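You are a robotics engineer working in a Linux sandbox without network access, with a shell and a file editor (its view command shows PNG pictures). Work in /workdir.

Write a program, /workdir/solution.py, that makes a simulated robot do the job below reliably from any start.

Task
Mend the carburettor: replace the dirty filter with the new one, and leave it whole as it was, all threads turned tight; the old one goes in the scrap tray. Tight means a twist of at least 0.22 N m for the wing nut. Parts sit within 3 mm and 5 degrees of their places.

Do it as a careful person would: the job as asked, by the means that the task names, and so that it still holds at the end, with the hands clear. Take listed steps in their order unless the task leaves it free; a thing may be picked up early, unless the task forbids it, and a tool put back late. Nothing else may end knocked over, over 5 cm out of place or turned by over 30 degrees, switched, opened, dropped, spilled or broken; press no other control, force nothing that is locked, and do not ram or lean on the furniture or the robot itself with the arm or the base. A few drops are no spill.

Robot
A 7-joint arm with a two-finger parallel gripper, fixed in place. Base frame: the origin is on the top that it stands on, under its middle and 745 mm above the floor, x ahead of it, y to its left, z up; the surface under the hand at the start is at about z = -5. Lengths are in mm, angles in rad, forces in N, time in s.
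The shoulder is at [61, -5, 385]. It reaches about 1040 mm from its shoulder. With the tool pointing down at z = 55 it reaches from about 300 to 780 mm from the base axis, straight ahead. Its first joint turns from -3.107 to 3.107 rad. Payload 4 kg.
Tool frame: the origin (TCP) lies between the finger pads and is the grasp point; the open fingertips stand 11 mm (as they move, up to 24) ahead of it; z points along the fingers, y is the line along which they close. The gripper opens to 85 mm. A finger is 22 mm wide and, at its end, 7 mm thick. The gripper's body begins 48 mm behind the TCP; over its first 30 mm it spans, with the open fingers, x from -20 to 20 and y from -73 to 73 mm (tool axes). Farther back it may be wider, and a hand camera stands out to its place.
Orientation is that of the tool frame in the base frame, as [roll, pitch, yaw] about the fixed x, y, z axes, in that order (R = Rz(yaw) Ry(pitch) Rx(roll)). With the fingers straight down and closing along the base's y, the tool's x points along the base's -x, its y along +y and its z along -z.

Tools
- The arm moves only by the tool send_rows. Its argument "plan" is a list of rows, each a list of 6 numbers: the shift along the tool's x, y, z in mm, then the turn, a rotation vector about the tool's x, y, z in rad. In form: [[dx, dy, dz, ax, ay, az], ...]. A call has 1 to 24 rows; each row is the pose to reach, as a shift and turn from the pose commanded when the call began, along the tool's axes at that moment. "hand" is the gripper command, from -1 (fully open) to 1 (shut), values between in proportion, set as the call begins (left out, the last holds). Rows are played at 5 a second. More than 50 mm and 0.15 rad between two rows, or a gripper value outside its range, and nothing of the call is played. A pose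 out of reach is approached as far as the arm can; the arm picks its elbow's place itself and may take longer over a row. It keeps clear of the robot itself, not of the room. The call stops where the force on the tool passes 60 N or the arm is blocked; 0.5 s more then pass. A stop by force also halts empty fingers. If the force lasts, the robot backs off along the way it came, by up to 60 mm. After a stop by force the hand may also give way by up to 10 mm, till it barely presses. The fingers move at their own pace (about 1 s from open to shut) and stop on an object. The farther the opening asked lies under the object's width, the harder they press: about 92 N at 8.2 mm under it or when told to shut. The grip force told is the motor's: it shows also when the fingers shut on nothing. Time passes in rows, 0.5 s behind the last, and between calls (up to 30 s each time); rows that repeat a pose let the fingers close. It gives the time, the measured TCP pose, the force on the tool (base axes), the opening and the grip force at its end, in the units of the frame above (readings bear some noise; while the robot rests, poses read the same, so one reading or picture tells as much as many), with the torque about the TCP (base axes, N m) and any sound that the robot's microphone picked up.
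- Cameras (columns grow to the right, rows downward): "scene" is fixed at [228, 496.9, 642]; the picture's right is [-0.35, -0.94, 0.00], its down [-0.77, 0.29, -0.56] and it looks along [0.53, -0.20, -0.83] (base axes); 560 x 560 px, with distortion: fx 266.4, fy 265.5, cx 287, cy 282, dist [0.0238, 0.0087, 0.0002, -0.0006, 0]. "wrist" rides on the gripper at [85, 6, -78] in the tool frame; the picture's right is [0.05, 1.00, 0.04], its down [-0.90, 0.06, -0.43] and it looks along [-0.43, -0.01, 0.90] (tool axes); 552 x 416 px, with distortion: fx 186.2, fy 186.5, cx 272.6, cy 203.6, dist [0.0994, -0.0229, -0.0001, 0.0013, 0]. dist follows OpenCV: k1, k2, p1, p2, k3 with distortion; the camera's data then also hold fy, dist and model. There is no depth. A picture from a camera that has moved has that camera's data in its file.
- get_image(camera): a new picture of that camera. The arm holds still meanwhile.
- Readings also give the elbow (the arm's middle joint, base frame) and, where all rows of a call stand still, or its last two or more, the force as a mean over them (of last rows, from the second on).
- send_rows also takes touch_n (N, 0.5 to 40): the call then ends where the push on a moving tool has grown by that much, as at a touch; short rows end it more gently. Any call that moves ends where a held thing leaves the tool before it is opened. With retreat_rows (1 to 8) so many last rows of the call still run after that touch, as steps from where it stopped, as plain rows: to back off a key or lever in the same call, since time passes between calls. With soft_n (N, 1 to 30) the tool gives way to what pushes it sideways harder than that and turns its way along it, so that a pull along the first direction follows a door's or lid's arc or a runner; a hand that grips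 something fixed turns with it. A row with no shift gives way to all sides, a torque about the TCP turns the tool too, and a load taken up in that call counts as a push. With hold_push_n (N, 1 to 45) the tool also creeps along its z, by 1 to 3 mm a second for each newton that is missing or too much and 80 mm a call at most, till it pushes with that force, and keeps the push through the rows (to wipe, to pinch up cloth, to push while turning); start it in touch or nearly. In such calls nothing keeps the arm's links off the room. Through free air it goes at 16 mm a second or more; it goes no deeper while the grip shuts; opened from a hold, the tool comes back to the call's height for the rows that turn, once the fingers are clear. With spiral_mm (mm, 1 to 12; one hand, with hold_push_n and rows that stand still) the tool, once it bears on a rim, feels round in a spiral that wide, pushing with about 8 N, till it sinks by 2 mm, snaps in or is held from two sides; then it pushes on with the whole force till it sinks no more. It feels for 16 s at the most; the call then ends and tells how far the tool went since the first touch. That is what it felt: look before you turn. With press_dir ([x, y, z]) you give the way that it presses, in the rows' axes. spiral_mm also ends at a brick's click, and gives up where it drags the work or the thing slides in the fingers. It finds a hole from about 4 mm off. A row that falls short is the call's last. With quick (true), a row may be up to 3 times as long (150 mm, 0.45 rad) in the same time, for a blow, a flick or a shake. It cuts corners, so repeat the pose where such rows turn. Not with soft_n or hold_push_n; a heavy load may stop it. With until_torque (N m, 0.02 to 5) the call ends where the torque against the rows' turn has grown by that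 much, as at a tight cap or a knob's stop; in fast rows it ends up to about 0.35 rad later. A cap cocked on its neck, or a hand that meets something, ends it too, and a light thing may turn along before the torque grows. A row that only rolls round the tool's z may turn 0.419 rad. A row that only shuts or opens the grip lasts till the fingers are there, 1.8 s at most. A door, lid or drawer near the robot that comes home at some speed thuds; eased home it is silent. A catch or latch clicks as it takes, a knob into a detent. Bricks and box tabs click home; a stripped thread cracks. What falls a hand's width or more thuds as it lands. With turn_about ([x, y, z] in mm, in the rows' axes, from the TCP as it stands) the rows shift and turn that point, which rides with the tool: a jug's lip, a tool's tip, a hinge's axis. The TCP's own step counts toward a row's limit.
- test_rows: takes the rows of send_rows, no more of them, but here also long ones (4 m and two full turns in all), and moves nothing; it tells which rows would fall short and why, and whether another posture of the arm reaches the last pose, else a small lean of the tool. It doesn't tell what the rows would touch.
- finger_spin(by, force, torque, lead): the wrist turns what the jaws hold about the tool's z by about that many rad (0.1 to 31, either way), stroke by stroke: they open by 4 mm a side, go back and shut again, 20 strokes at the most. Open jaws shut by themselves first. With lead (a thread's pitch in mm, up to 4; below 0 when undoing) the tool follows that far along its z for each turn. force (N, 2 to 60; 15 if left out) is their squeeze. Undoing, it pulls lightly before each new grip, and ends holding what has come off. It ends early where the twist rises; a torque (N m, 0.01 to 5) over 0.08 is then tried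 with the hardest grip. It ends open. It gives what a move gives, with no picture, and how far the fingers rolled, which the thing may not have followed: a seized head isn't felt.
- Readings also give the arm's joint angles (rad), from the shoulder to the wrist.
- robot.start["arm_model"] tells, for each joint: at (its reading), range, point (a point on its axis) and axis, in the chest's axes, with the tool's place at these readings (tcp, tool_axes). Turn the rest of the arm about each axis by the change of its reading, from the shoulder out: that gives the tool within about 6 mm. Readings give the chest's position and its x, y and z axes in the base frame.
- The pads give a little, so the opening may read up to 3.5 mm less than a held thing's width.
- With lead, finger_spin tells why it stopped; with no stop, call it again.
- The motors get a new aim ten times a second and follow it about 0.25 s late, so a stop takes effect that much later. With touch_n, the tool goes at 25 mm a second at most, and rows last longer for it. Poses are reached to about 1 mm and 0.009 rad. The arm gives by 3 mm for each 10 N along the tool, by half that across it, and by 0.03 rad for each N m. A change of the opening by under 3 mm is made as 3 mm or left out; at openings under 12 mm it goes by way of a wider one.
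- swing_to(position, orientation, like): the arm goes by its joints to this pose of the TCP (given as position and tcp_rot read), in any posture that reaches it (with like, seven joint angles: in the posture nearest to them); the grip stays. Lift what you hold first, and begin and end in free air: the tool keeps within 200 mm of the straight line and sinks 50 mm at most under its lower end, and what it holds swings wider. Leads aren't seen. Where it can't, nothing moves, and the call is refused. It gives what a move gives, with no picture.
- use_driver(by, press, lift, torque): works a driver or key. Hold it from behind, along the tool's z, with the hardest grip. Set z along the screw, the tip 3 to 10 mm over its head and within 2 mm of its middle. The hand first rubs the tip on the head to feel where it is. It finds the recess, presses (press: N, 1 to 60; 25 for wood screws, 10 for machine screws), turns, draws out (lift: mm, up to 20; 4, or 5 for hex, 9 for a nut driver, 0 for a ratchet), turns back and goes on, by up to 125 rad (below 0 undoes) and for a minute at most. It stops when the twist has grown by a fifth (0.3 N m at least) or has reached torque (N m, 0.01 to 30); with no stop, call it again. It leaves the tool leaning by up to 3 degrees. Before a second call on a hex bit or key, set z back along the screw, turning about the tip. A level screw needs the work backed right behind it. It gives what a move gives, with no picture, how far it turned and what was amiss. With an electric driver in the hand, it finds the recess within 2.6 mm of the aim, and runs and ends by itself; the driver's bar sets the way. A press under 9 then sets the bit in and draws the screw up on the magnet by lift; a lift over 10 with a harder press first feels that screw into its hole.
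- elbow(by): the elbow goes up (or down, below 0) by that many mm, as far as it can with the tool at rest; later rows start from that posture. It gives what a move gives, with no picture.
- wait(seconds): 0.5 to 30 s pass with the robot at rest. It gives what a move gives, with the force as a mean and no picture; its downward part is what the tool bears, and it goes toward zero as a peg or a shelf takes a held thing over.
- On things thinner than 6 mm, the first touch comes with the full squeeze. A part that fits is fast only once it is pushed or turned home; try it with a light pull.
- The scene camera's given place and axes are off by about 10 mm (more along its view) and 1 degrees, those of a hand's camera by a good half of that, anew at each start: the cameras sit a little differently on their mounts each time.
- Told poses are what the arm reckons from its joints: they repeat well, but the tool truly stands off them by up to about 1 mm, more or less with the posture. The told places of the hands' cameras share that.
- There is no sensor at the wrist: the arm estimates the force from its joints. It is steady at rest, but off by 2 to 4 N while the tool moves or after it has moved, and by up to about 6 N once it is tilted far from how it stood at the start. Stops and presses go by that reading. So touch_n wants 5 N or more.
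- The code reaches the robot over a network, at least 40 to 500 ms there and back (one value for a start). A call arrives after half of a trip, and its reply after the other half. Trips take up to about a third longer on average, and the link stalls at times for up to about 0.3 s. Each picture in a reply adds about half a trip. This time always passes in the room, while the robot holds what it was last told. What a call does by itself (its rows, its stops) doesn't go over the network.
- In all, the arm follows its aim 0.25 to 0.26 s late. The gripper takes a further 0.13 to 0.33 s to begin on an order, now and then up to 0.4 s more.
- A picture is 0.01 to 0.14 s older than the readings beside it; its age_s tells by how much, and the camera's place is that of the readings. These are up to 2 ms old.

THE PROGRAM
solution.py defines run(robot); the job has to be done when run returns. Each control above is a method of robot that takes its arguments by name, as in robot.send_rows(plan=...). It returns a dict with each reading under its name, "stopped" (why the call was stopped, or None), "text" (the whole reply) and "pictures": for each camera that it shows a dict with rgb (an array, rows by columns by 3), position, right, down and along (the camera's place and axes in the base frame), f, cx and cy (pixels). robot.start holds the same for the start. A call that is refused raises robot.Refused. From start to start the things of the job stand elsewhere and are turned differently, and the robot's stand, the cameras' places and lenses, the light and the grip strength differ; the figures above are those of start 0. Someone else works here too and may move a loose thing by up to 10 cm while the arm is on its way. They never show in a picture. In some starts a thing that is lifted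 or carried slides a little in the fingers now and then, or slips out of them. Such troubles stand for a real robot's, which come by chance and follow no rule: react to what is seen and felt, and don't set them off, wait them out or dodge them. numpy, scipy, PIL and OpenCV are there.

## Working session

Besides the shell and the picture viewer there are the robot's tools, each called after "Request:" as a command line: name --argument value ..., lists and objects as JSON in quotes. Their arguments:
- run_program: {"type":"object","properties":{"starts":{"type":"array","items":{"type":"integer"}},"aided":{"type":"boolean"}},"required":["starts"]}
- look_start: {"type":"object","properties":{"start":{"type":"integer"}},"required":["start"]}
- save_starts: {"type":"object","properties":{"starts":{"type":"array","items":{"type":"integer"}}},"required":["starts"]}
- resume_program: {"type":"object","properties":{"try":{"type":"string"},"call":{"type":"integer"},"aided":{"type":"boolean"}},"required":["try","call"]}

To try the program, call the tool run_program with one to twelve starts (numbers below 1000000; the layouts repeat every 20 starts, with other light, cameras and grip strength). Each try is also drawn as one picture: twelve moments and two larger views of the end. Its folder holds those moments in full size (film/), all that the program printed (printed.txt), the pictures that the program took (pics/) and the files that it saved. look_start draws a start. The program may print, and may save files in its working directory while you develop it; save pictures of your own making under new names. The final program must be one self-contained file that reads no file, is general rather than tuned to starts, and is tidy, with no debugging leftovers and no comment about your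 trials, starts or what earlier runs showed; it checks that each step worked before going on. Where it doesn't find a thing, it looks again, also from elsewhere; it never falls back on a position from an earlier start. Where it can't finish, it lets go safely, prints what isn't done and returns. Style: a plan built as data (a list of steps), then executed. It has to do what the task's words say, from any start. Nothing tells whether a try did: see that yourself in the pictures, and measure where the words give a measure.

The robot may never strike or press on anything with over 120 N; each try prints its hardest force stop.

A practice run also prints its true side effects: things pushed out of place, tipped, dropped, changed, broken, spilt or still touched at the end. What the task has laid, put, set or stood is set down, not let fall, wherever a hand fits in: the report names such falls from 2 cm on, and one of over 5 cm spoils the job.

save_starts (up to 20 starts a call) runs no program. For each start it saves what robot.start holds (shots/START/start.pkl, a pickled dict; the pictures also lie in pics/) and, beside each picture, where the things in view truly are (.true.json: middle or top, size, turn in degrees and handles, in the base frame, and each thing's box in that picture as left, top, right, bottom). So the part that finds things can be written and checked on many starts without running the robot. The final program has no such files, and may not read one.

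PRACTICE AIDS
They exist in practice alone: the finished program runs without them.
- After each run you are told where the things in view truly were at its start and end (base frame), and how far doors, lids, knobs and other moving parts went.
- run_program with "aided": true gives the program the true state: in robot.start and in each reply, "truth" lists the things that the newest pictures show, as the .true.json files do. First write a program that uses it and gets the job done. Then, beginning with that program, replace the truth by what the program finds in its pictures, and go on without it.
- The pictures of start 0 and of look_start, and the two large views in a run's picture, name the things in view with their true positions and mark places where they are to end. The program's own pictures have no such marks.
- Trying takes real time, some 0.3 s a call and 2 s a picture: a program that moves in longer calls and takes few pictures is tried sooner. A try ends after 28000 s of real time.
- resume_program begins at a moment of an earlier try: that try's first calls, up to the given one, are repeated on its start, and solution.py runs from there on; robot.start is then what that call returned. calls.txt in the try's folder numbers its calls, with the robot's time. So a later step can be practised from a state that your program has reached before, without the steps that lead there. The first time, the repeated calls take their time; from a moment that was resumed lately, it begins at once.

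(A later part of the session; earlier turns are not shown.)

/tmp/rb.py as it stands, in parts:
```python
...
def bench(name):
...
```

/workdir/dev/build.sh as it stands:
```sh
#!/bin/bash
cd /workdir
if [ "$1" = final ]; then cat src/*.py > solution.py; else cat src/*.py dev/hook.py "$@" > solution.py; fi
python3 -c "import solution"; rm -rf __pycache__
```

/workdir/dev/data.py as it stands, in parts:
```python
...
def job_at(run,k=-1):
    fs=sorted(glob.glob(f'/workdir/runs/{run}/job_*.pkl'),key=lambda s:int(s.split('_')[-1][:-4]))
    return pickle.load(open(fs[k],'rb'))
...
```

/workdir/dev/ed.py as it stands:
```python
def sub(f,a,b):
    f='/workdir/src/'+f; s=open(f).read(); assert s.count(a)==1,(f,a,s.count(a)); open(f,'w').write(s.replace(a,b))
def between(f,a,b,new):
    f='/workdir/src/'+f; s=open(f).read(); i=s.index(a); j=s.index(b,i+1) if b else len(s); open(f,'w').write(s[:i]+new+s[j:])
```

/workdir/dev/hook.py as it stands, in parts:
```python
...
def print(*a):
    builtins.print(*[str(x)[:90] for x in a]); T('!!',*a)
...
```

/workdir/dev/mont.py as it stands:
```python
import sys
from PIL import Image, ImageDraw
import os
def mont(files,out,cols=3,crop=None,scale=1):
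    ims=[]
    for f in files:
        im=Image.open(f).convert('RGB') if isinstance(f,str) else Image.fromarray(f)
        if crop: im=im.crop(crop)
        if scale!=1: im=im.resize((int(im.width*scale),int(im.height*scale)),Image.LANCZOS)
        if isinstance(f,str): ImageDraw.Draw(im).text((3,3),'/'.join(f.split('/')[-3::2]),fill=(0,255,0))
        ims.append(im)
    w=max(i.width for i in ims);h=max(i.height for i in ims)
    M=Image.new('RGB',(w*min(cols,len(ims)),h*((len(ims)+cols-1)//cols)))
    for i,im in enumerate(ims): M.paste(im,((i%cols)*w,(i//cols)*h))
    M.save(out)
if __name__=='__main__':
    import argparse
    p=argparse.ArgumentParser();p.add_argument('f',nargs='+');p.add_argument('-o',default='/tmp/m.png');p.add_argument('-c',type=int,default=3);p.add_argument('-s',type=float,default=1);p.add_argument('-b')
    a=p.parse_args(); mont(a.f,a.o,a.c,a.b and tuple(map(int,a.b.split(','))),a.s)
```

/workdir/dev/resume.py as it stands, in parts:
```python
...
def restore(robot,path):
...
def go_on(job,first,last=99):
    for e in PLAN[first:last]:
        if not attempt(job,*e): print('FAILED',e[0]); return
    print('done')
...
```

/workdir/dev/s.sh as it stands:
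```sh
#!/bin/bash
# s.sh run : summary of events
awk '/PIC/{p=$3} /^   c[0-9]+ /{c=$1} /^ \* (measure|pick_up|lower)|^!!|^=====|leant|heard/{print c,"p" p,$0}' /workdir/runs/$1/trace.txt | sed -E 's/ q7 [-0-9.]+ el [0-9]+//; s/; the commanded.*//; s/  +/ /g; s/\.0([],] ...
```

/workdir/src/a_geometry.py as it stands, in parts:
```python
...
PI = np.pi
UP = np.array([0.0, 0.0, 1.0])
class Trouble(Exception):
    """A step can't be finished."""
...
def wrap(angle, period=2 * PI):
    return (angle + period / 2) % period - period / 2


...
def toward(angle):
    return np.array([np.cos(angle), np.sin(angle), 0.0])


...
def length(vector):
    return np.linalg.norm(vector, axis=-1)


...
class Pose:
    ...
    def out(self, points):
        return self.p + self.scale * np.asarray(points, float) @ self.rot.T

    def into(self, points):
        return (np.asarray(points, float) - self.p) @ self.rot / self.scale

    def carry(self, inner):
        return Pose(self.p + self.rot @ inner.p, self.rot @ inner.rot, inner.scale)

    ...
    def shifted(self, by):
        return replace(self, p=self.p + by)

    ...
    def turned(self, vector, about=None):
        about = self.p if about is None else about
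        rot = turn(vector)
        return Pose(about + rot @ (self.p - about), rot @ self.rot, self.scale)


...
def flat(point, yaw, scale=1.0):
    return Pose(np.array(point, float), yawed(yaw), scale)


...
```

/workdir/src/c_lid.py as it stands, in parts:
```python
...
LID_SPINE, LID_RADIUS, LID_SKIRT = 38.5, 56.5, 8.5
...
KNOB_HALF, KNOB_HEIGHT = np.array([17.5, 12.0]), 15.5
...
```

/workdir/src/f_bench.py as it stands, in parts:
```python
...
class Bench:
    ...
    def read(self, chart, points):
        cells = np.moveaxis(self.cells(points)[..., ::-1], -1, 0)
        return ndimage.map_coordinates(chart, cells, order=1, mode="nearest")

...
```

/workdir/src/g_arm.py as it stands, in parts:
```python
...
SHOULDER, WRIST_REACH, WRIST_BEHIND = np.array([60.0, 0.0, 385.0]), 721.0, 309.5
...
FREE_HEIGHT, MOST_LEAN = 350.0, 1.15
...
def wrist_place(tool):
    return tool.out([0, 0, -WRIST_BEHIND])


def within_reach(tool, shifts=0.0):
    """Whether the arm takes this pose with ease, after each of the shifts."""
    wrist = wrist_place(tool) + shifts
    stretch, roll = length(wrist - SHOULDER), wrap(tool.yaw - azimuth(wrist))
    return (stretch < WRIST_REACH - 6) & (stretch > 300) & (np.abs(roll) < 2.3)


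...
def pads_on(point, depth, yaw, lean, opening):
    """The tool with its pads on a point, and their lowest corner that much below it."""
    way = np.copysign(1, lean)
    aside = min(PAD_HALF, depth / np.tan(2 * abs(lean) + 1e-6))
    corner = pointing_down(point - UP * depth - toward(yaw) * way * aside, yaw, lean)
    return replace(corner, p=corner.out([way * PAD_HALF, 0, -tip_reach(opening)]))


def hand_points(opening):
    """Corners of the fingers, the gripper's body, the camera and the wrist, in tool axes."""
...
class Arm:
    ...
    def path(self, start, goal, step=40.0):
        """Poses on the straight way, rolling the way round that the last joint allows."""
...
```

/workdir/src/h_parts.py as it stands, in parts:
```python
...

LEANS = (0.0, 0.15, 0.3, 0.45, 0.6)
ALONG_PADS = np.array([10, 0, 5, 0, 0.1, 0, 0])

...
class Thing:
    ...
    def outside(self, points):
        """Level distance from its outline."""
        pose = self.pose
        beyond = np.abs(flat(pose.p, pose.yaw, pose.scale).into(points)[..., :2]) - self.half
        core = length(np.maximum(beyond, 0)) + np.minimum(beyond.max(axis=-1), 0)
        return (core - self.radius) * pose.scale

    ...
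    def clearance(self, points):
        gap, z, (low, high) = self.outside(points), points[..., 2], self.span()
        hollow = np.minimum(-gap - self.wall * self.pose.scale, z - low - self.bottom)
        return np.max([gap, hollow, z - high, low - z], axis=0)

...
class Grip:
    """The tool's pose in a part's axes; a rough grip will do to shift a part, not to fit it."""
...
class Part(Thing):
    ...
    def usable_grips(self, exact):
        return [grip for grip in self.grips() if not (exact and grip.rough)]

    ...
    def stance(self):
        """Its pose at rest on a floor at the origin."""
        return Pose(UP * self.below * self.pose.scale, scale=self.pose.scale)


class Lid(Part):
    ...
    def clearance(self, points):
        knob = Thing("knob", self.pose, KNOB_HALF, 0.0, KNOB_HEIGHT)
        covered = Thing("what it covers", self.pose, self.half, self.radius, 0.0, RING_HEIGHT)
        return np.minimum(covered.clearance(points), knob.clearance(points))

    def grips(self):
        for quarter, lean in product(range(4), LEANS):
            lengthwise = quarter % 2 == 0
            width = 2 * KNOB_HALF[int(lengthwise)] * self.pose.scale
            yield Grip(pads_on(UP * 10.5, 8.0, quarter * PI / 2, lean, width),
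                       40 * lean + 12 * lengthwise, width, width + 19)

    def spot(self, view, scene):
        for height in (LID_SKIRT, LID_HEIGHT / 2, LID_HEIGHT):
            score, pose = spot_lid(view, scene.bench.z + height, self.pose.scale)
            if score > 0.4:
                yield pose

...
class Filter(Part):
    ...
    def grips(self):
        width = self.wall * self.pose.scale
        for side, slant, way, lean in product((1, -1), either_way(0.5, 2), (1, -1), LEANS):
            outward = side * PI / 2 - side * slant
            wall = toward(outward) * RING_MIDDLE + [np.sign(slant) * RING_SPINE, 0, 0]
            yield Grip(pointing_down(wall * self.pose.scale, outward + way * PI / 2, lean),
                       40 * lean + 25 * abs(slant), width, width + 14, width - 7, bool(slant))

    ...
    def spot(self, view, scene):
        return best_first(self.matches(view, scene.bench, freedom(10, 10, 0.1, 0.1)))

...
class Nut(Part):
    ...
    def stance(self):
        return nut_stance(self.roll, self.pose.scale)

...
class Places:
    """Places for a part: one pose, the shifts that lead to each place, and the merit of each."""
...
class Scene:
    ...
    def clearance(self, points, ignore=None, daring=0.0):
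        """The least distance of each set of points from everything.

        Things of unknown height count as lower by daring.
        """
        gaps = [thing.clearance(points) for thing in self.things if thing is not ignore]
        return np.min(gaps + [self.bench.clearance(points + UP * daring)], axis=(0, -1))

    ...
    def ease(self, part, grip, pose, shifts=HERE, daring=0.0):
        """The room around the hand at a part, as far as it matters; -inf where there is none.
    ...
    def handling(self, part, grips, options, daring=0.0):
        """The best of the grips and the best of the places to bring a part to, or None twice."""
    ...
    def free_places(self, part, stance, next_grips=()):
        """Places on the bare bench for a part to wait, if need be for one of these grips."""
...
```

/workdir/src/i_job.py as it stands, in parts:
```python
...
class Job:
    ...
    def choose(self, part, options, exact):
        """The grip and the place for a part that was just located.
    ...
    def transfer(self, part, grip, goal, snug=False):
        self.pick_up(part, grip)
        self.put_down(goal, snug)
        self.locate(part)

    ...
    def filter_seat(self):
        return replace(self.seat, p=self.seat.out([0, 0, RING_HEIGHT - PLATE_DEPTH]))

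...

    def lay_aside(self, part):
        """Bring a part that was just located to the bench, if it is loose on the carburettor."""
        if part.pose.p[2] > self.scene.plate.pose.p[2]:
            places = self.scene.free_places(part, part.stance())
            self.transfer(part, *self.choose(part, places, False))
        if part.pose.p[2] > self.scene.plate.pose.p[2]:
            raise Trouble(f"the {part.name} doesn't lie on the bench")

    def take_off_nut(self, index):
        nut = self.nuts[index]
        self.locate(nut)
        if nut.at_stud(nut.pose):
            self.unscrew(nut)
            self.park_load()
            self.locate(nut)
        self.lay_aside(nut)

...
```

```bash
cd /workdir && cat > /tmp/v7.py <<'EOF'
import sys,time; sys.path.insert(0,'/workdir/dev')
from data import *
j=job_at('027_start56'); sc=j.scene; lid=j.lid
lid.pose=flat([689,339,1.5],np.radians(-84.2),lid.pose.scale)
print(sc.bench.frame.into(lid.pose.p), j.seat.yaw)
for g in lid.grips():
    tool=lid.pose.carry(g.tool); pts=tool.out(hand_points(g.open_to))
    print('%4d %.2f'%(np.degrees(tool.yaw),tool.tilt),'stretch %.0f'%length(wrist_place(tool)-SHOULDER),within_reach(tool),'clear %.1f'%sc.clearance(pts,lid),sc.ease(lid,g,lid.pose),sc.ease(lid,g,j.seat))
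EOF
python3 /tmp/v7.py; grep -h "no longer where" -A12 runs/02[45]_*/trace.txt runs/01[78]_*/trace.txt | grep -c "no longer"; for r in runs/02[45]_* runs/01[78]_*; do grep -E '^ \* measure (lid|new|dirty|left|right).* None' $r/trace.txt | sed "s|^|${r#runs/} |" | awk '{print $1,$4,$5}' | uniq | tr '\n' ';'; done
```

```text
[100.39  93.82   8.47] -0.7732056779168606
 -84 0.00 stretch 716 False clear -5.8 [-inf] [29.49]
 -84 0.15 stretch 737 False clear -6.4 [-inf] [29.45]
 -84 0.30 stretch 760 False clear -4.0 [-inf] [29.35]
 -84 0.45 stretch 783 False clear -1.2 [-inf] [29.19]
 -84 0.60 stretch 808 False clear 3.4 [-inf] [28.96]
   5 0.00 stretch 716 False clear 4.0 [-inf] [40.55]
   5 0.15 stretch 671 True clear -3.5 [-inf] [42.23]
   5 0.30 stretch 627 True clear -7.9 [-inf] [43.22]
   5 0.45 stretch 592 True clear -9.1 [-inf] [43.54]
   5 0.60 stretch 560 True clear -4.4 [-inf] [43.22]
  95 0.00 stretch 716 False clear -5.8 [-inf] [29.49]
  95 0.15 stretch 699 True clear -6.6 [-inf] [29.45]
  95 0.30 stretch 685 True clear -5.7 [-inf] [29.35]
  95 0.45 stretch 677 True clear -6.5 [-inf] [29.19]
  95 0.60 stretch 674 True clear -5.9 [-inf] [28.96]
-174 0.00 stretch 716 False clear -8.0 [-inf] [-inf]
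-174 0.15 stretch 762 False clear 5.1 [-inf] [-inf]
-174 0.30 stretch 809 False clear 15.7 [-inf] [-inf]
-174 0.45 stretch 850 False clear 23.8 [-inf] [-inf]
-174 0.60 stretch 891 False clear 39.4 [-inf] [-inf]
8
025_start32 lid None;025_start36 left wing;025_start38 left wing;017_start6 left wing;017_start6 right wing;018_start10 right wing;018_start11 lid None;018_start12 right wing;018_start17 left wing;018_start19 left wing;
```

```bash
cd /workdir && cat > /tmp/v8.py <<'EOF'
import sys,time; sys.path.insert(0,'/workdir/dev')
from data import *
rng=np.random.default_rng(1)
tot={}
for r in sorted(glob.glob('/workdir/runs/02[45]_*')):
    row=[]
    for k,name in ((8,'new'),(9,'lid')):
        j=job_at(r.split('/')[-1],k); sc=j.scene; part=getattr(j,name); p0=part.pose; b=sc.bench
        seats=[Places(s) for s in ([j.seat] if name=='lid' else [j.filter_seat(),j.filter_seat().turned(UP*PI)])]
        for mode in ('moved','anywhere'):
            res=[]
            while len(res)<25:
                if mode=='moved': part.pose=p0.shifted(toward(rng.uniform(0,2*PI))*rng.uniform(50,100))
                else:
                    u=rng.uniform(0,1); part.pose=p0.shifted((j.seat.p-p0.p)*[u,u,0]+toward(rng.uniform(0,2*PI))*rng.uniform(0,120)).turned(UP*rng.uniform(-1,1))
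                foot=part.foot(); feet=part.pose.out(np.r_[foot,foot*.6,foot*.2]); feet[:,2]=b.z+5
                tops=feet.copy(); tops[:,2]=part.pose.p[2]
                if min(t.clearance(np.r_[feet,tops]).min() for t in sc.things if t is not part)<2 or b.read(b.room,feet).min()<-10 or j.tray.outside(feet).min()<0: continue
                g,_=sc.handling(part,part.usable_grips(True),seats)
                if g: res.append(0); continue
                ok=[any(np.isfinite(sc.ease(part,g,part.pose,daring=d)[0]) for g in part.grips()) for d in (0,90)]
                res.append(1 if ok[0] else 2 if ok[1] else 3)
            c=np.bincount(res,minlength=4); tot[name,mode]=tot.get((name,mode),0)+c; row.append(c)
    print(r[-11:],*row)
print(tot)
EOF
time python3 /tmp/v8.py
```

```text
024_start20 [23  2  0  0] [24  1  0  0] [25  0  0  0] [25  0  0  0]
024_start21 [25  0  0  0] [25  0  0  0] [25  0  0  0] [25  0  0  0]
024_start22 [25  0  0  0] [25  0  0  0] [25  0  0  0] [25  0  0  0]
024_start23 [25  0  0  0] [25  0  0  0] [25  0  0  0] [24  0  0  1]
024_start24 [25  0  0  0] [25  0  0  0] [23  0  2  0] [19  0  2  4]
024_start25 [25  0  0  0] [25  0  0  0] [19  0  0  6] [22  1  0  2]
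024_start26 [25  0  0  0] [15 10  0  0] [25  0  0  0] [16  2  4  3]
024_start27 [25  0  0  0] [25  0  0  0] [25  0  0  0] [23  0  2  0]
024_start28 [25  0  0  0] [23  2  0  0] [25  0  0  0] [23  2  0  0]
024_start29 [25  0  0  0] [25  0  0  0] [25  0  0  0] [25  0  0  0]
025_start30 [25  0  0  0] [23  2  0  0] [25  0  0  0] [25  0  0  0]
025_start31 [25  0  0  0] [25  0  0  0] [25  0  0  0] [25  0  0  0]
025_start32 [25  0  0  0] [25  0  0  0] [22  0  0  3] [22  0  0  3]
025_start33 [22  3  0  0] [24  1  0  0] [25  0  0  0] [20  0  0  5]
025_start34 [25  0  0  0] [25  0  0  0] [25  0  0  0] [25  0  0  0]
025_start35 [25  0  0  0] [25  0  0  0] [22  0  0  3] [21  0  0  4]
025_start36 [25  0  0  0] [25  0  0  0] [21  0  0  4] [18  0  0  7]
025_start37 [25  0  0  0] [25  0  0  0] [25  0  0  0] [25  0  0  0]
025_start38 [25  0  0  0] [25  0  0  0] [25  0  0  0] [25  0  0  0]
025_start39 [25  0  0  0] [25  0  0  0] [23  0  0  2] [24  0  0  1]
{('new', 'moved'): array([495,   5,   0,   0]), ('new', 'anywhere'): array([484,  16,   0,   0]), ('lid', 'moved'): array([480,   0,   2,  18]), ('lid', 'anywhere'): array([457,   5,   8,  30])}
real	1m4.606s
user	1m2.957s
sys	0m0.451s
```

```bash
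cd /workdir && grep -n "KNOB_HALF\b.*=\|LID_SKIRT.*=" src/*.py | head; cat > /tmp/v9.py <<'EOF'
import sys,time; sys.path.insert(0,'/workdir/dev')
from data import *
rng=np.random.default_rng(1)
def best(sc,lid,leans,skews,sides):
    b=-99
    for q,lean,sk,sd in product(range(4),leans,skews,sides):
        w=2*KNOB_HALF[int(q%2==0)]*lid.pose.scale
        t=pads_on(UP*10.5,8.0,q*PI/2+sk,lean,w); t=t.turned(toward(q*PI/2+sk)*sd,UP*10.5)
        tool=lid.pose.carry(t)
        pts=tool.out(hand_points(w+19))
        if within_reach(tool) and pts[length(pts-tool.p)>60,2].min()>sc.bench.z+14: b=max(b,sc.clearance(pts,lid,90))
    return b
R=[]
for r in sorted(glob.glob('/workdir/runs/02[45]_*')):
    j=job_at(r.split('/')[-1],9); sc=j.scene; part=j.lid; p0=part.pose; b=sc.bench
    n=0
    while n<50:
        if n<25: part.pose=p0.shifted(toward(rng.uniform(0,2*PI))*rng.uniform(50,100))
        else:
            u=rng.uniform(0,1); part.pose=p0.shifted((j.seat.p-p0.p)*[u,u,0]+toward(rng.uniform(0,2*PI))*rng.uniform(0,120)).turned(UP*rng.uniform(-1,1))
        foot=part.foot(); feet=part.pose.out(np.r_[foot,foot*.6,foot*.2]); feet[:,2]=b.z+5
        if min(t.clearance(feet).min() for t in sc.things if t is not part)<2 or b.read(b.room,feet).min()<-10 or j.tray.outside(feet).min()<0: continue
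        n+=1
        if any(np.isfinite(sc.ease(part,g,part.pose,daring=90)[0]) for g in part.grips()): continue
        fine=np.arange(-6,12)*0.075
        row=[best(sc,part,LEANS,[0],[0]),best(sc,part,fine,[0],[0]),best(sc,part,LEANS,[-.4,.4],[0]),best(sc,part,LEANS,[0],[-.2,.2])]
        R.append(row)
        print(r[-7:],'moved' if n<=25 else 'drop ',b.frame.into(part.pose.p)[:2].round(),b.frame.into(p0.p)[:2].round(),'%4d'%np.degrees(wrap(part.pose.yaw-b.frame.yaw,PI)),'under' if sc.plate.outside(feet).min()<0 else '     ',np.round(row))
print((np.array(R)>1).mean(0))
EOF
time python3 /tmp/v9.py
```

```text
src/c_lid.py:4:LID_SPINE, LID_RADIUS, LID_SKIRT = 38.5, 56.5, 8.5
src/c_lid.py:7:KNOB_HALF, KNOB_HEIGHT = np.array([17.5, 12.0]), 15.5
start24 drop  [166.  71.] [360. -47.]  -49       [-3.  3. 20. 22.]
start24 drop  [352.  16.] [360. -47.]    2       [-99.  47.  50.  54.]
start24 drop  [130.  92.] [360. -47.]   84 under [-0.  2. -0.  9.]
start24 drop  [347.  35.] [360. -47.]    6       [-99.  55.  50.  51.]
start25 moved [381.  47.] [313.  37.]  -89       [-99.  59.  77.  70.]
start25 moved [368.  40.] [313.  37.]  -89       [-99.  61.  62.  70.]
start25 moved [302.  93.] [313.  37.]  -89       [-99.  65.  84.  84.]
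start25 moved [325. 104.] [313.  37.]  -89       [-99. -99.  85.  77.]
start25 moved [346. 106.] [313.  37.]  -89       [-99 -99 -99 -99]
start25 drop  [128.  71.] [313.  37.]  -50 under [-1.  4. -1. -3.]
start25 drop  [149.  32.] [313.  37.]  -73 under [-1.  4. 14. 10.]
start26 drop  [157.  25.] [315. -45.]  -55 under [-6. -4.  2.  4.]
start26 drop  [281.  10.] [315. -45.]  -89       [-99.  40.  64.  41.]
start26 drop  [181.  65.] [315. -45.]  -45       [-4. -2.  1.  9.]
start26 drop  [150.  33.] [315. -45.]  -70 under [ 0.  5. -3. -4.]
start26 drop  [161.  70.] [315. -45.]  -35       [-6. -3. -7.  1.]
start32 moved [ 20. 116.] [ 95. 134.]    0       [ 0. 12.  5.  9.]
start32 drop  [ 78. 105.] [ 95. 134.]  -17 under [ 0.  6.  3. -1.]
start32 drop  [-17. 112.] [ 95. 134.]   -7 under [ 0. 11. 10.  8.]
start33 drop  [288. 111.] [283. 116.]    0       [-99. -99.  78.  81.]
start33 drop  [134.  46.] [283. 116.]  -74 under [-4. -3.  2. -1.]
start33 drop  [126.  91.] [283. 116.]  -68 under [-4. -4.  0. -3.]
start35 moved [256. 124.] [169. 122.]    0       [-99. 100.  77.  88.]
start35 moved [238. 147.] [169. 122.]    0       [-99.  88.  57.  73.]
start35 moved [243. 133.] [169. 122.]    0       [-99.  89.  74.  77.]
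start35 moved [263. 100.] [169. 122.]    0       [-99.  91.  80.  92.]
start35 moved [235. 143.] [169. 122.]    0       [-99.  84.  71.  69.]
start35 moved [110. 115.] [169. 122.]    0       [1. 1. 3. 6.]
start35 moved [254. 123.] [169. 122.]    0       [-99.  97.  75.  86.]
start35 drop  [128. 110.] [169. 122.]    4       [-4.  1.  4. 10.]
start35 drop  [ 68. 122.] [169. 122.]  -31       [-5. -4.  5.  5.]
start36 moved [ 57. 132.] [120. 133.]    0       [-1. -1.  7.  0.]
start36 moved [ 51. 125.] [120. 133.]    0       [-6. -1.  2. -2.]
start36 moved [ 26. 131.] [120. 133.]    0       [-2.  5.  7. -1.]
start36 moved [ 28. 131.] [120. 133.]    0       [-2.  5.  6. -1.]
start36 moved [ 38. 111.] [120. 133.]    0       [-6. -1. -3. -3.]
start36 moved [ 34. 124.] [120. 133.]    0       [-6.  1. -1. -5.]
start36 moved [ 57. 122.] [120. 133.]    0       [-2.  1.  0. -2.]
start36 moved [ 38. 128.] [120. 133.]    0       [-5.  3.  4. -2.]
start36 drop  [ 66. 105.] [120. 133.]    3 under [-6. -1. -6.  1.]
start36 drop  [ 60. 111.] [120. 133.]  -23       [-5. -1. -3. -1.]
start36 drop  [ 70. 116.] [120. 133.]  -23       [-5. -1. -1. -2.]
start36 drop  [ 64. 121.] [120. 133.]  -15       [-6. -1. -0. -2.]
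start36 drop  [ 26. 122.] [120. 133.]  -12       [-6. -1. -0. -2.]
start36 drop  [-12. 119.] [120. 133.]  -17 under [-5. -1. -2. -3.]
start36 drop  [ 33. 118.] [120. 133.]   18 under [-5. -1. -4. -4.]
start39 moved [348.  37.] [313. -35.]  -89       [-99.  66.  64.  71.]
start39 moved [346.  41.] [313. -35.]  -89       [-99.  66.  65.  71.]
start39 moved [343.  58.] [313. -35.]  -89       [-99.  55.  71.  71.]
[0.   0.55 0.67 0.57]
real	0m29.219s
user	0m29.268s
sys	0m0.111s
```

```bash
cd /workdir && cat dev/resume.py; cat > /tmp/v10.py <<'EOF'
import sys,re; sys.path.insert(0,'/workdir/dev')
from data import *
out=[]
for r in sorted(glob.glob('/workdir/runs/02[4567]_*')):
    j=job_at(r.split('/')[-1],5); z=j.scene.bench.z+LID_SKIRT*j.seat.scale
    for l in open(r+'/trace.txt'):
        m=re.match(r' \* measure lid \[\s*(\S+)\s+(\S+)\s+([-0-9.]+)\s*\] y\S+ t(\S+).* t(\d+) z',l)
        if m and float(m[3])<60: out.append((round(float(m[3])-z,1),float(m[4]),int(m[5])))
print(sorted(out))
EOF
python3 /tmp/v10.py | sed 's/np.float64//g'
```

```text
# ---- dev resume
def restore(robot,path):
    global SPY
    SPY=Spy(robot)
    import types; m=types.ModuleType('S'); m.__dict__.update(globals()); sys.modules['S']=m
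    old=pickle.load(open('/workdir/runs/'+path,'rb'))
    if 'wrist' not in robot.start.get('pictures',{}):
        SPY.start=dict(robot.start,pictures=robot.get_image(camera='wrist')['pictures'])
    if 'position' not in SPY.start: SPY.start=dict(robot.wait(seconds=0.5),pictures=SPY.start['pictures'])
    SPY.last=SPY.start
    job=Job(SPY); SPY.arm=job.arm; job.arm.mount=old.arm.mount; job.arm.asked=job.arm.opening-1
    for k in ('seat','lid','tray','dirty','new','nuts','scene'): setattr(job,k,getattr(old,k))
    for p in [job.lid,job.dirty,job.new,*job.nuts]:
        for k in ('hover','view_height'): p.__dict__.pop(k,None)
    for n in job.nuts: n.lid=job.lid
    job.scene.mishaps=[]
    if not hasattr(job.scene,'plate'):
        sc=job.scene; sc.plate=sc.things[0]; sc.plate.below=PLATE_THICKNESS; base=replace(job.seat,p=sc.bench.frame.p)
        sc.things+=[Thing("foot", base, FOOT_HALF, 0.0, FOOT_HEIGHT),Thing("body", base, BODY_HALF, 0.0, LID_HEIGHT - PLATE_DEPTH)]
    return job
def go_on(job,first,last=99):
    for e in PLAN[first:last]:
        if not attempt(job,*e): print('FAILED',e[0]); return
    print('done')
def guarded(f):
    def run(robot):
        try: f(robot)
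        except Exception: T(traceback.format_exc()); raise
    return run
def true_nut(near):
    return min([t for t in SPY.truth if t['name']=='wing nut'],key=lambda t:length((np.array(t['centre'])-near)[:2]))
[((-0.1), 0.1, 0), ((-0.0), 0.4, 0), ((0.1), 0.2, 0), ((0.1), 0.2, 0), ((0.1), 0.3, 0), ((0.1), 0.4, 0), ((0.1), 0.5, 0), ((0.2), 0.1, 0), ((0.2), 0.3, 0), ((0.2), 0.3, 0), ((0.2), 0.4, 0), ((0.2), 0.6, 0), ((0.3), 0.1, 0), ((0.3), 0.2, 0), ((0.3), 0.2, 0), ((0.3), 0.5, 0), ((0.3), 0.6, 0), ((0.3), 0.6, 0), ((0.3), 0.6, 0), ((0.4), 0.1, 0), ((0.4), 0.2, 0), ((0.4), 0.3, 0), ((0.5), 0.0, 0), ((0.5), 0.1, 0), ((0.5), 0.3, 0), ((0.5), 0.3, 0), ((0.5), 0.4, 0), ((0.5), 0.7, 0), ((0.6), 0.2, 0), ((0.6), 0.2, 0), ((0.6), 0.2, 0), ((0.6), 0.2, 0), ((0.6), 0.3, 0), ((0.6), 0.4, 0), ((0.6), 0.4, 0), ((0.7), 0.2, 0), ((0.7), 0.2, 0), ((0.7), 0.2, 0), ((0.7), 0.3, 0), ((0.8), 0.2, 0), ((0.8), 0.3, 0), ((0.8), 0.4, 0), ((0.8), 0.5, 0), ((0.9), 0.1, 0), ((0.9), 0.5, 0), ((0.9), 0.5, 0), ((1.0), 0.2, 0), ((1.0), 0.3, 0), ((1.0), 0.7, 0), ((7.6), 4.2, 4), ((8.0), 4.2, 4), ((8.0), 4.2, 4), ((8.1), 4.2, 4), ((8.1), 4.4, 4), ((8.1), 4.4, 4), ((12.3), 7.4, 7), ((12.5), 7.5, 7), ((12.7), 0.3, 0), ((12.8), 8.1, 8), ((12.8), 9.8, 10), ((12.9), 0.2, 0), ((12.9), 9.8, 10), ((13.0), 8.0, 8), ((24.8), 14.5, 15)]
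```

```bash
cd /workdir && cat > /tmp/e4.py <<'EOF'
import sys; sys.path.insert(0,'/workdir/dev')
from ed import *
sub('h_parts.py','LEANS = (0.0, 0.15, 0.3, 0.45, 0.6)\n','LEANS, ODD_LEANS = (0.0, 0.15, 0.3, 0.45, 0.6), (-0.15, -0.07, 0.07, 0.22, 0.7, 0.8, 0.9)\n')
between('h_parts.py','''        for quarter, lean in product(range(4), LEANS):''','''    def spot(self, view, scene):
        for height in (LID_SKIRT''','''        for quarter, lean in product(range(4), LEANS + ODD_LEANS):
            lengthwise, odd = quarter % 2 == 0, lean in ODD_LEANS
            width = 2 * KNOB_HALF[int(lengthwise)] * self.pose.scale
            yield Grip(pads_on(UP * 10.5, 8.0, quarter * PI / 2, lean, width),
                       40 * abs(lean) + 12 * (lengthwise + odd), width, width + 19, rough=odd)

''')
sub('h_parts.py','''        Things of unknown height count as lower by daring.
        """
        gaps = [thing.clearance(points) for thing in self.things if thing is not ignore]
''','''        Things of unknown height count as lower by daring, and known ones as a little smaller.
        """
        gaps = [t.clearance(points) + daring / 18 for t in self.things if t is not ignore]
''')
sub('g_arm.py','''    return (stretch < WRIST_REACH - 6) & (stretch > 300) & (np.abs(roll) < 2.3)
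''','''    return ((stretch < WRIST_REACH - 6) & (stretch > 300) & (np.abs(roll) < 2.3)
            & (tool.tilt < MOST_LEAN))
''')
between('i_job.py','''    def lay_aside(self, part):''','''    def take_off_nut(''','''    def on_bench(self, part):
        return part.pose.p[2] < self.scene.bench.z + part.stance().p[2] + 3

    def lay_aside(self, part):
        """Bring a loose part that was just located to the bench, if it rests on something else."""
        if not self.on_bench(part):
            places = self.scene.free_places(part, part.stance())
            self.transfer(part, *self.choose(part, places, False))
        if not self.on_bench(part):
            raise Trouble(f"the {part.name} doesn't lie on the bench")

''')
EOF
python3 /tmp/e4.py; cat src/d_nut.py | sed -n 1,71p; cat > dev/x4.py <<'EOF'
@guarded
def run(robot):
    p=robot.start['position'] if 'position' in robot.start else robot.wait(seconds=0.5)['position']
    if p[1]>0:
        job=restore(robot,'027_start56/job_316.pkl'); job.lid.pose=flat([689,339,1.5],np.radians(-84.2),job.lid.pose.scale); go_on(job,9,10)
    else:
        job=restore(robot,'027_start58/job_185.pkl'); job.lid.pose=flat([523,-303,150],job.lid.pose.yaw,job.lid.pose.scale); go_on(job,6,7)
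ATTEMPTS=6
EOF
dev/build.sh dev/resume.py dev/x4.py; python3 /tmp/v8.py | tail -1
```

```text
# ---------------------------------------------------------------------------------- wing nuts
# A nut's origin is the middle of the top of its hub, with x along its wings.

NUT_HUB_HEIGHT, NUT_HUB_RADIUS, NUT_WING_RISE, NUT_REACH = 10.0, 6.5, 7.0, 16.0
NUT_TIP_RISE, NUT_GRIP_HEIGHT = 3.5, 26.3
NUT_STEP = 0.25
UPRIGHT, LYING, PROPPED, UPSIDE_DOWN = 0.0, PI / 2, 2 * PI / 3, PI


def nut_roll(pose):
    """The nearest of the ways in which a nut can rest."""
    return min(NUT_OUTLINES, key=lambda roll: abs(np.cos(roll) - pose.rot[2, 2]))


def nut_stance(roll, scale):
    """The pose of a nut on a floor at the origin, rolled that far about the line of its wings."""
    on_hub = max(NUT_HUB_HEIGHT * np.cos(roll), 0) + NUT_HUB_RADIUS * np.sin(roll)
    return Pose(UP * scale * max(on_hub, -NUT_WING_RISE * np.cos(roll)), turn([roll, 0, 0]), scale)


def winged_ring(points, radius, reach):
    wings = np.minimum(reach - np.abs(points[..., 0]), 1.5 - np.abs(points[..., 1]))
    return np.minimum(np.maximum(radius - length(points), wings), length(points) - 3)


def side_shape(points, roll):
    x = np.abs(points[..., 0])
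    ends = np.sqrt(np.maximum(6 ** 2 - x ** 2, 0)) * abs(np.cos(roll))
    low = np.interp(x, [6, 6.4, 11.5, 15], [-10.3, -7.3, -4.7, 0.8]) * np.sin(roll) - ends
    high = np.maximum(np.interp(x, [5.4, 10, 15], [0, 7.2, 6.2]) * np.sin(roll), ends)
    return np.min([-points[..., 1] - low, high + points[..., 1], 15 - x], axis=0)


# For each way to rest: the shape from above, its height, and the turn after which it repeats.
NUT_OUTLINES = {
    UPRIGHT: (partial(winged_ring, radius=6.0, reach=15.5), 10.0, PI),
    LYING: (partial(side_shape, roll=LYING), 6.5, 2 * PI),
    PROPPED: (partial(side_shape, roll=PROPPED), 6.5, 2 * PI),
    UPSIDE_DOWN: (partial(winged_ring, radius=7.0, reach=13.3), 17.0, PI),
}


def match_nuts(view, floor, scale, roll, step, reach):
    """The best matches of a nut on the floor around a point, as (score, pose)."""
    (shape, level, period), stance = NUT_OUTLINES[roll], nut_stance(roll, scale)
    found = match_outline(view, flat(floor + UP * level * scale, 0.0, scale), shape, 20, step,
                          reach, np.arange(0, period, 0.21 * step ** 2))
    return [(score, pose.raised_to(floor[2]).carry(stance)) for score, pose in found]


def bore_score(grey, step):
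    """How much each place looks like a dark bore within a bright ring."""
    rises = []
    for angle in np.arange(16) * PI / 8:
        inner, outer = (cv2.warpAffine(grey, np.c_[np.eye(2), toward(angle)[:2] * radius / step],
                                       grey.shape[::-1], borderMode=cv2.BORDER_REPLICATE)
                        for radius in (2.3, 4.1))
        rises.append(outer - inner)
    rises = np.sort(rises, axis=0)
    return (rises[:6].mean(axis=0) + rises.mean(axis=0)) / 2


def find_bore(view, guess, reach):
    """The nut's pose, moved within its plane onto the bore; gives (score, pose)."""
    points = guess.out(grid(reach + 5, reach + 5, NUT_STEP))
    score = blur(bore_score(np.log(view.sample(points)[..., 2] + 20), NUT_STEP), 1.0)
    score *= view.shows(points) & (length(points - guess.p) < reach)
    cell = np.unravel_index(score.argmax(), score.shape)
    return score[cell], replace(guess, p=points[cell])


{('new', 'moved'): array([495,   5,   0,   0]), ('new', 'anywhere'): array([484,  16,   0,   0]), ('lid', 'moved'): array([480,  11,   6,   3]), ('lid', 'anywhere'): array([457,  23,  13,   7])}
```

Request:
resume_program --try "027_start56" --call 359 --aided true

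```text
start 56: the program ran to its end; ended at 807 s after 53 calls; force stops 0; side effects: af dirty was dropped, not set down; picture: runs/028_start56/film.png
truly, at the start (base frame, mm): new filter middle [740.0, 185.0, 16.0], turned -132.0 degrees; air cleaner lid middle [552.0, 342.0, 114.0], turned 136.0 degrees; wing nut middle [593.0, 302.0, 121.0], turned 80.0 degrees; wing nut middle [512.0, 381.0, 119.0], turned 136.0 degrees; dirty filter middle [552.0, 342.0, 86.0], turned 136.0 degrees; scrap tray top [384.0, 520.0, -2.0], turned 140.0 degrees; carburettor leaflet middle [277.0, 287.0, 127.0], turned 125.0 degrees; hub bearing middle [299.0, -36.0, 5.0], turned -7.0 degrees
truly, at the end (base frame, mm): new filter middle [552.0, 342.0, 86.0], turned 135.0 degrees; air cleaner lid middle [553.0, 342.0, 114.0], turned 136.0 degrees; wing nut middle [752.0, 30.0, 3.0], turned -2.0 degrees; wing nut middle [587.0, 171.0, 3.0], turned 25.0 degrees; dirty filter middle [380.0, 514.0, 20.0], turned -41.0 degrees; scrap tray top [385.0, 520.0, -2.0], turned 140.0 degrees; carburettor leaflet middle [277.0, 287.0, 127.0], turned 125.0 degrees; scrap tray middle [385.0, 520.0, 9.0], turned 140.0 degrees; hub bearing middle [299.0, -36.0, 5.0], turned -7.0 degrees
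truly, parts that move: blue kit box left front ear turns from 90 (shut) to 0 (open) degrees: -0 at the start, -0 to -0 on the way, -0 at the end; blue kit box left side turns from 90 (shut) to 0 (open) degrees: 0 at the start, 0 to 0 on the way, 0 at the end; blue kit box inner wall turns from 90 (shut) to 0 (open) degrees: 0 at the start, 0 to 0 on the way, 0 at the end; blue kit box wall top turns from 90 (shut) to 0 (open) degrees: -0 at the start, -0 to -0 on the way, -0 at the end; blue kit box front wall turns from 90 (shut) to 0 (open) degrees: -0 at the start, -0 to -0 on the way, -0 at the end; blue kit box left back ear turns from 90 (shut) to 0 (open) degrees: 0 at the start, 0 to 0 on the way, 0 at the end
done
```

Request:
resume_program --try "027_start58" --call 205 --aided true

```text
start 58: the program ran to its end; ended at 715 s after 154 calls; force stops 0; side effects: none; picture: runs/029_start58/film.png
truly, at the start (base frame, mm): new filter middle [528.0, -386.0, 17.0], turned 135.0 degrees; air cleaner lid middle [553.0, -171.0, 118.0], turned 90.0 degrees; wing nut middle [554.0, -229.0, 124.0], turned 90.0 degrees; wing nut middle [553.0, -112.0, 124.0], turned 90.0 degrees; dirty filter middle [553.0, -171.0, 89.0], turned 90.0 degrees; scrap tray top [558.0, 92.0, -1.0], turned 71.0 degrees; carburettor leaflet middle [292.0, -69.0, 127.0], turned 84.0 degrees; scrap tray middle [558.0, 92.0, 9.0], turned 71.0 degrees
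truly, at the end (base frame, mm): new filter middle [526.0, -389.0, 17.0], turned 138.0 degrees; air cleaner lid middle [472.0, -530.0, 7.0], turned 90.0 degrees; wing nut middle [673.0, -40.0, 4.0], turned -60.0 degrees; dirty filter middle [553.0, -170.0, 89.0], turned 90.0 degrees; scrap tray top [558.0, 92.0, -1.0], turned 71.0 degrees; white lens middle [562.0, -579.0, 21.0], turned 135.0 degrees; kit box leaflet middle [293.0, -551.0, 127.0], turned -90.0 degrees; orange lens middle [508.0, -702.0, 21.0], turned 99.0 degrees; red lens middle [645.0, -638.0, 21.0], turned 37.0 degrees; knurled thumb nut middle [714.0, -755.0, 2.0], turned 94.0 degrees; carburettor leaflet middle [292.0, -69.0, 127.0], turned 84.0 degrees
truly, parts that move: blue kit box left front ear turns from 90 (shut) to 0 (open) degrees: -0 at the start, -0 to -0 on the way, -0 at the end
take off the lid: the lid is nowhere to be seen
take off the lid: the lid is nowhere to be seen
done
```

```bash
cd /workdir && dev/s.sh 028_start56 | head -20; dev/s.sh 029_start58 | head -40; cat src/c_lid.py
```

```text
 p ===== put the lid back call 0
c4 p0 measure lid [688.8 339.2 1.4] y-84.2 t0.1 TRUE [690, 338, 6] y96.0 t0 z[-6, 18]
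c4 p0 pick_up lid rough True cost 14.8 tool [687.1 339.1 27.8] y5.8 t4.0
c23 p6 lower lid goal [731. 233.8 1.4] y-111.9 t0.0 tool z 27.5
c30 p7 measure lid [731.6 233.4 1.5] y-111.9 t0.3 TRUE [732, 233, 6] y68.0 t0 z[-6, 18]
c30 p7 pick_up lid rough False cost 0.0 tool [731.8 233.4 27.1] y-21.9 t0.3
c45 p13 lower lid goal [551.7 342.3 109.6] y-44.3 t0.0 tool z 134.9
c52 p14 measure lid [552.4 342.8 109.5] y-44.2 t0.2 TRUE [553, 342, 114] y136.0 t0 z[102, 126]
c52 p14 !! done
 p ===== take off the lid call 0
c5 p0 measure lid None TRUE [527, -363, 67] y107.0 t48 z[-23, 156]
c10 p2 measure lid None TRUE [536, -358, 66] y96.0 t42 z[-17, 149]
c13 p3 measure lid None TRUE [536, -358, 66] y96.0 t42 z[-17, 149]
c25 p7 measure lid None TRUE [536, -358, 66] y96.0 t42 z[-17, 149]
c29 p8 measure lid None TRUE [536, -358, 66] y96.0 t42 z[-17, 149]
c36 p10 measure lid None TRUE [536, -358, 66] y96.0 t42 z[-17, 149]
c39 p11 measure lid None TRUE [536, -358, 66] y96.0 t42 z[-17, 149]
c47 p13 measure lid None 
c50 p14 measure lid None TRUE [536, -358, 66] y96.0 t42 z[-17, 149]
c54 p15 !! take off the lid: the lid is nowhere to be seen
c59 p16 measure lid None TRUE [536, -358, 66] y96.0 t42 z[-17, 149]
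c65 p18 measure lid None TRUE [536, -358, 66] y96.0 t42 z[-17, 149]
c68 p19 measure lid None TRUE [536, -358, 66] y96.0 t42 z[-17, 149]
c77 p23 measure lid None TRUE [536, -358, 66] y96.0 t42 z[-17, 149]
c81 p24 measure lid None TRUE [536, -358, 66] y96.0 t42 z[-17, 149]
c84 p25 measure lid None TRUE [536, -358, 66] y96.0 t42 z[-17, 149]
c91 p27 measure lid None TRUE [536, -358, 66] y96.0 t42 z[-17, 149]
c94 p28 measure lid None TRUE [536, -358, 66] y96.0 t42 z[-17, 149]
c102 p30 measure lid None 
c105 p31 measure lid None TRUE [536, -358, 66] y96.0 t42 z[-17, 149]
c108 p32 !! take off the lid: the lid is nowhere to be seen
c112 p33 measure lid None TRUE [536, -358, 66] y96.0 t42 z[-17, 149]
c116 p35 measure lid None TRUE [536, -358, 66] y96.0 t42 z[-17, 149]
c119 p36 measure lid None TRUE [536, -358, 66] y96.0 t42 z[-17, 149]
c129 p40 measure lid [ 536.9 -355.8 63.8] y-92.3 t42.9 TRUE [536, -358, 66] y96.0 t42 z[-17, 149]
c129 p40 pick_up lid rough True cost 14.8 tool [ 526. -369. 83.8] y-1.1 t40.3
c146 p46 lower lid goal [ 471.3 -530.4 2.6] y-89.7 t0.0 tool z 32.5
c153 p47 measure lid [ 472.3 -529.4 3.7] y-89.6 t0.8 TRUE [472, -530, 7] y90.0 t0 z[-5, 19]
c153 p47 !! done
# ---------------------------------------------------------------------------------- the lid
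# Its origin is the middle of its flat top, with x toward one of its holes.

LID_SPINE, LID_RADIUS, LID_SKIRT = 38.5, 56.5, 8.5
LID_HEIGHT = 118.9
STUD_OFFSET = 57.9
KNOB_HALF, KNOB_HEIGHT = np.array([17.5, 12.0]), 15.5
STRIPES = ((25.1, 73.7), (33.7, 65.0), (42.4, 56.0))
STRIPE_WIDTH = 3.2


def redness(view):
    return view.rgb[..., 0] - view.rgb[..., 1]


def stripe_pattern(points):
    x, y = np.abs(points[..., 0]), np.abs(points[..., 1])
    return sum(np.exp(-((y - offset) / (0.7 * STRIPE_WIDTH)) ** 2) * (x < half)
               for offset, half in STRIPES).astype(np.float32)


def thin_red(view, points, step):
    """Thin red lines on a patch of a plane."""
    red = blur(view.sample(points, redness(view)), 0.7)
    size = int(7.5 / step) | 1
    disc = cv2.getStructuringElement(cv2.MORPH_ELLIPSE, (size, size))
    lines = np.minimum(cv2.morphologyEx(red, cv2.MORPH_TOPHAT, disc), 40)
    return (lines - blur(lines, 3.5 / step)) * view.shows(points)


def without_red(view, lid):
    """The picture with the stripes and the knob of a lid in this pose painted out."""
    wiped, inner = copy(view), lid.out(oval(LID_SPINE, LID_RADIUS - 6, 60)[0])
    if view.shows(inner).sum() > 10:
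        corners = view.pixels(inner).astype(np.int32)
        mask = cv2.fillConvexPoly(np.zeros(view.rgb.shape[:2], np.uint8),
                                  cv2.convexHull(corners[corners[:, 0] > -1000]), 1)
        red = redness(view)
        mask &= ndimage.binary_dilation(red > np.percentile(red[mask > 0], 35) + 14)
        wiped.rgb = np.float32(cv2.inpaint(np.uint8(view.rgb), mask, 2, cv2.INPAINT_TELEA))
    return wiped


def match_stripes(view, guess, reach, turns, sizes):
    """The best match of the stripes near a guess, as (score, pose)."""
    step, best = 1.25, (-1.0, guess)
    patterns = {size: stripe_pattern(grid(86 * size, 52 * size, step) / size) for size in sizes}
    patterns = {size: p - blur(p, 3.5 / step) for size, p in patterns.items()}
    for angle in turns:
        frame = guess.turned(guess.rot[:, 2] * angle)
        patch = grid(86 * max(sizes) + reach, 52 * max(sizes) + reach, step)
        lines = thin_red(view, frame.out(patch), step)
        for size, pattern in patterns.items():
            score = cv2.matchTemplate(lines, pattern, cv2.TM_CCORR_NORMED)
            _, top, _, where = cv2.minMaxLoc(score)
            if top > best[0]:
                shift = (np.array(where) - (np.array(score.shape[::-1]) - 1) / 2) * step
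                sight = frame.out([*shift, 0]) - view.camera.p
                best = (top, replace(frame, p=view.camera.p + sight / size))
    return best


def spot_lid(view, z, scale=1.0):
    """Search a whole picture for the lid near the level z; gives (score, pose)."""
    step = 1.5
    reach = 1.5 * (view.camera.p[2] - z)
    points = at_height(view.camera.p, z) + grid(reach, reach, step)
    lines = thin_red(view, points, step)
    dy, dx = np.gradient(lines)
    grain = [blur(cv2.resize(t, None, fx=0.25, fy=0.25, interpolation=cv2.INTER_AREA), 7)
             for t in (dy * dy - dx * dx, -2 * dx * dy)]
    found = []
    for cell in peaks(np.hypot(*grain), 9, 3):
        middle = points[tuple(np.minimum(np.array(cell) * 4 + 2, len(points) - 1))]
        guess = flat(middle, np.arctan2(grain[1][cell], grain[0][cell]) / 2, scale)
        found.append(match_stripes(view, guess, 40, np.arange(-3, 4) * 0.025,
                                   np.arange(0.88, 1.13, 0.03)))
    return best_of(found)


def stripe_marks(view, pose):
    """Measure the stripes' middles and ends close to where the pose puts them."""
    red, offsets = redness(view), np.linspace(-4.4, 4.4, 23)
    middles = np.array([[x, side * y, 0] for y, half in STRIPES for side in (-1, 1)
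                        for x in np.linspace(6 - half, half - 6, 12)])
    across = np.tile([0.0, 1, 0], (len(middles), 1))
    cuts = [profiles(view, pose, middles + [dx, 0, 0], across, offsets, red) for dx in (-3, 0, 3)]
    curves = np.mean([c for c, _ in cuts], axis=0)
    curves -= np.maximum(curves[:, :8].min(axis=1), curves[:, -8:].min(axis=1))[:, None]
    heights = curves.max(axis=1)
    weights = np.maximum(curves - 0.3 * heights[:, None], 0) + 1e-9
    shifts = weights @ offsets / weights.sum(axis=1)

    ends = np.array([[end * half, side * y, 0] for y, half in STRIPES
                     for side in (-1, 1) for end in (-1, 1)])
    along = np.sign(ends) * [1, 0, 0]
    curves, in_sight = profiles(view, pose, ends, along, offsets, red)
    falls = -ndimage.gaussian_filter1d(curves, 1.5, axis=1, order=1, mode="nearest")
    end_shifts, steepness = peak_places(falls, offsets)
    return Marks.seen(view, pose, np.r_[middles, ends], np.r_[across, along],
                      np.r_[shifts, end_shifts], np.r_[cuts[0][1] & cuts[2][1], in_sight],
                      np.r_[heights > 8, steepness > 1.2])


def fit_lid(view, pose, free):
    """Refine the lid's pose in one picture; gives the pose and its marks."""
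    for _ in range(3):
        marks = stripe_marks(view, pose)
        pose, _ = adjust(pose, [marks], free)
    return pose, marks
```

```bash
cd /workdir && rm -rf /tmp/src_029 && cp -r src /tmp/src_029 && dev/build.sh final && awk 'length>100{print FILENAME": "FNR": "length}' solution.py; python3 -m pyflakes solution.py 2>&1 | head; python3 - <<'EOF'
import ast,re
s=open('/workdir/solution.py').read(); t=ast.parse(s)
names=set()
for n in ast.walk(t):
    if isinstance(n,(ast.FunctionDef,ast.ClassDef)): names.add(n.name)
    if isinstance(n,ast.Name) and isinstance(n.ctx,ast.Store) and n.id.isupper(): names.add(n.id)
    if isinstance(n,(ast.Import,ast.ImportFrom)): names|={a.asname or a.name for a in n.names}
print([n for n in names if len(re.findall(r'\b'+n+r'\b',s))<2]); print(len(s.split('\n')))
print(re.findall(r'.*(?:truth|open\(|pickle|print\().*',s))
EOF
```

```text
python3.13: No module named pyflakes
['run']
1868
['            print(f"{name}: {trouble}")', '            print("Not done: " + "; ".join(name for name, *_ in PLAN[index:]) + ".")', '    print("The filter is replaced and both wing nuts are tight.")']
```

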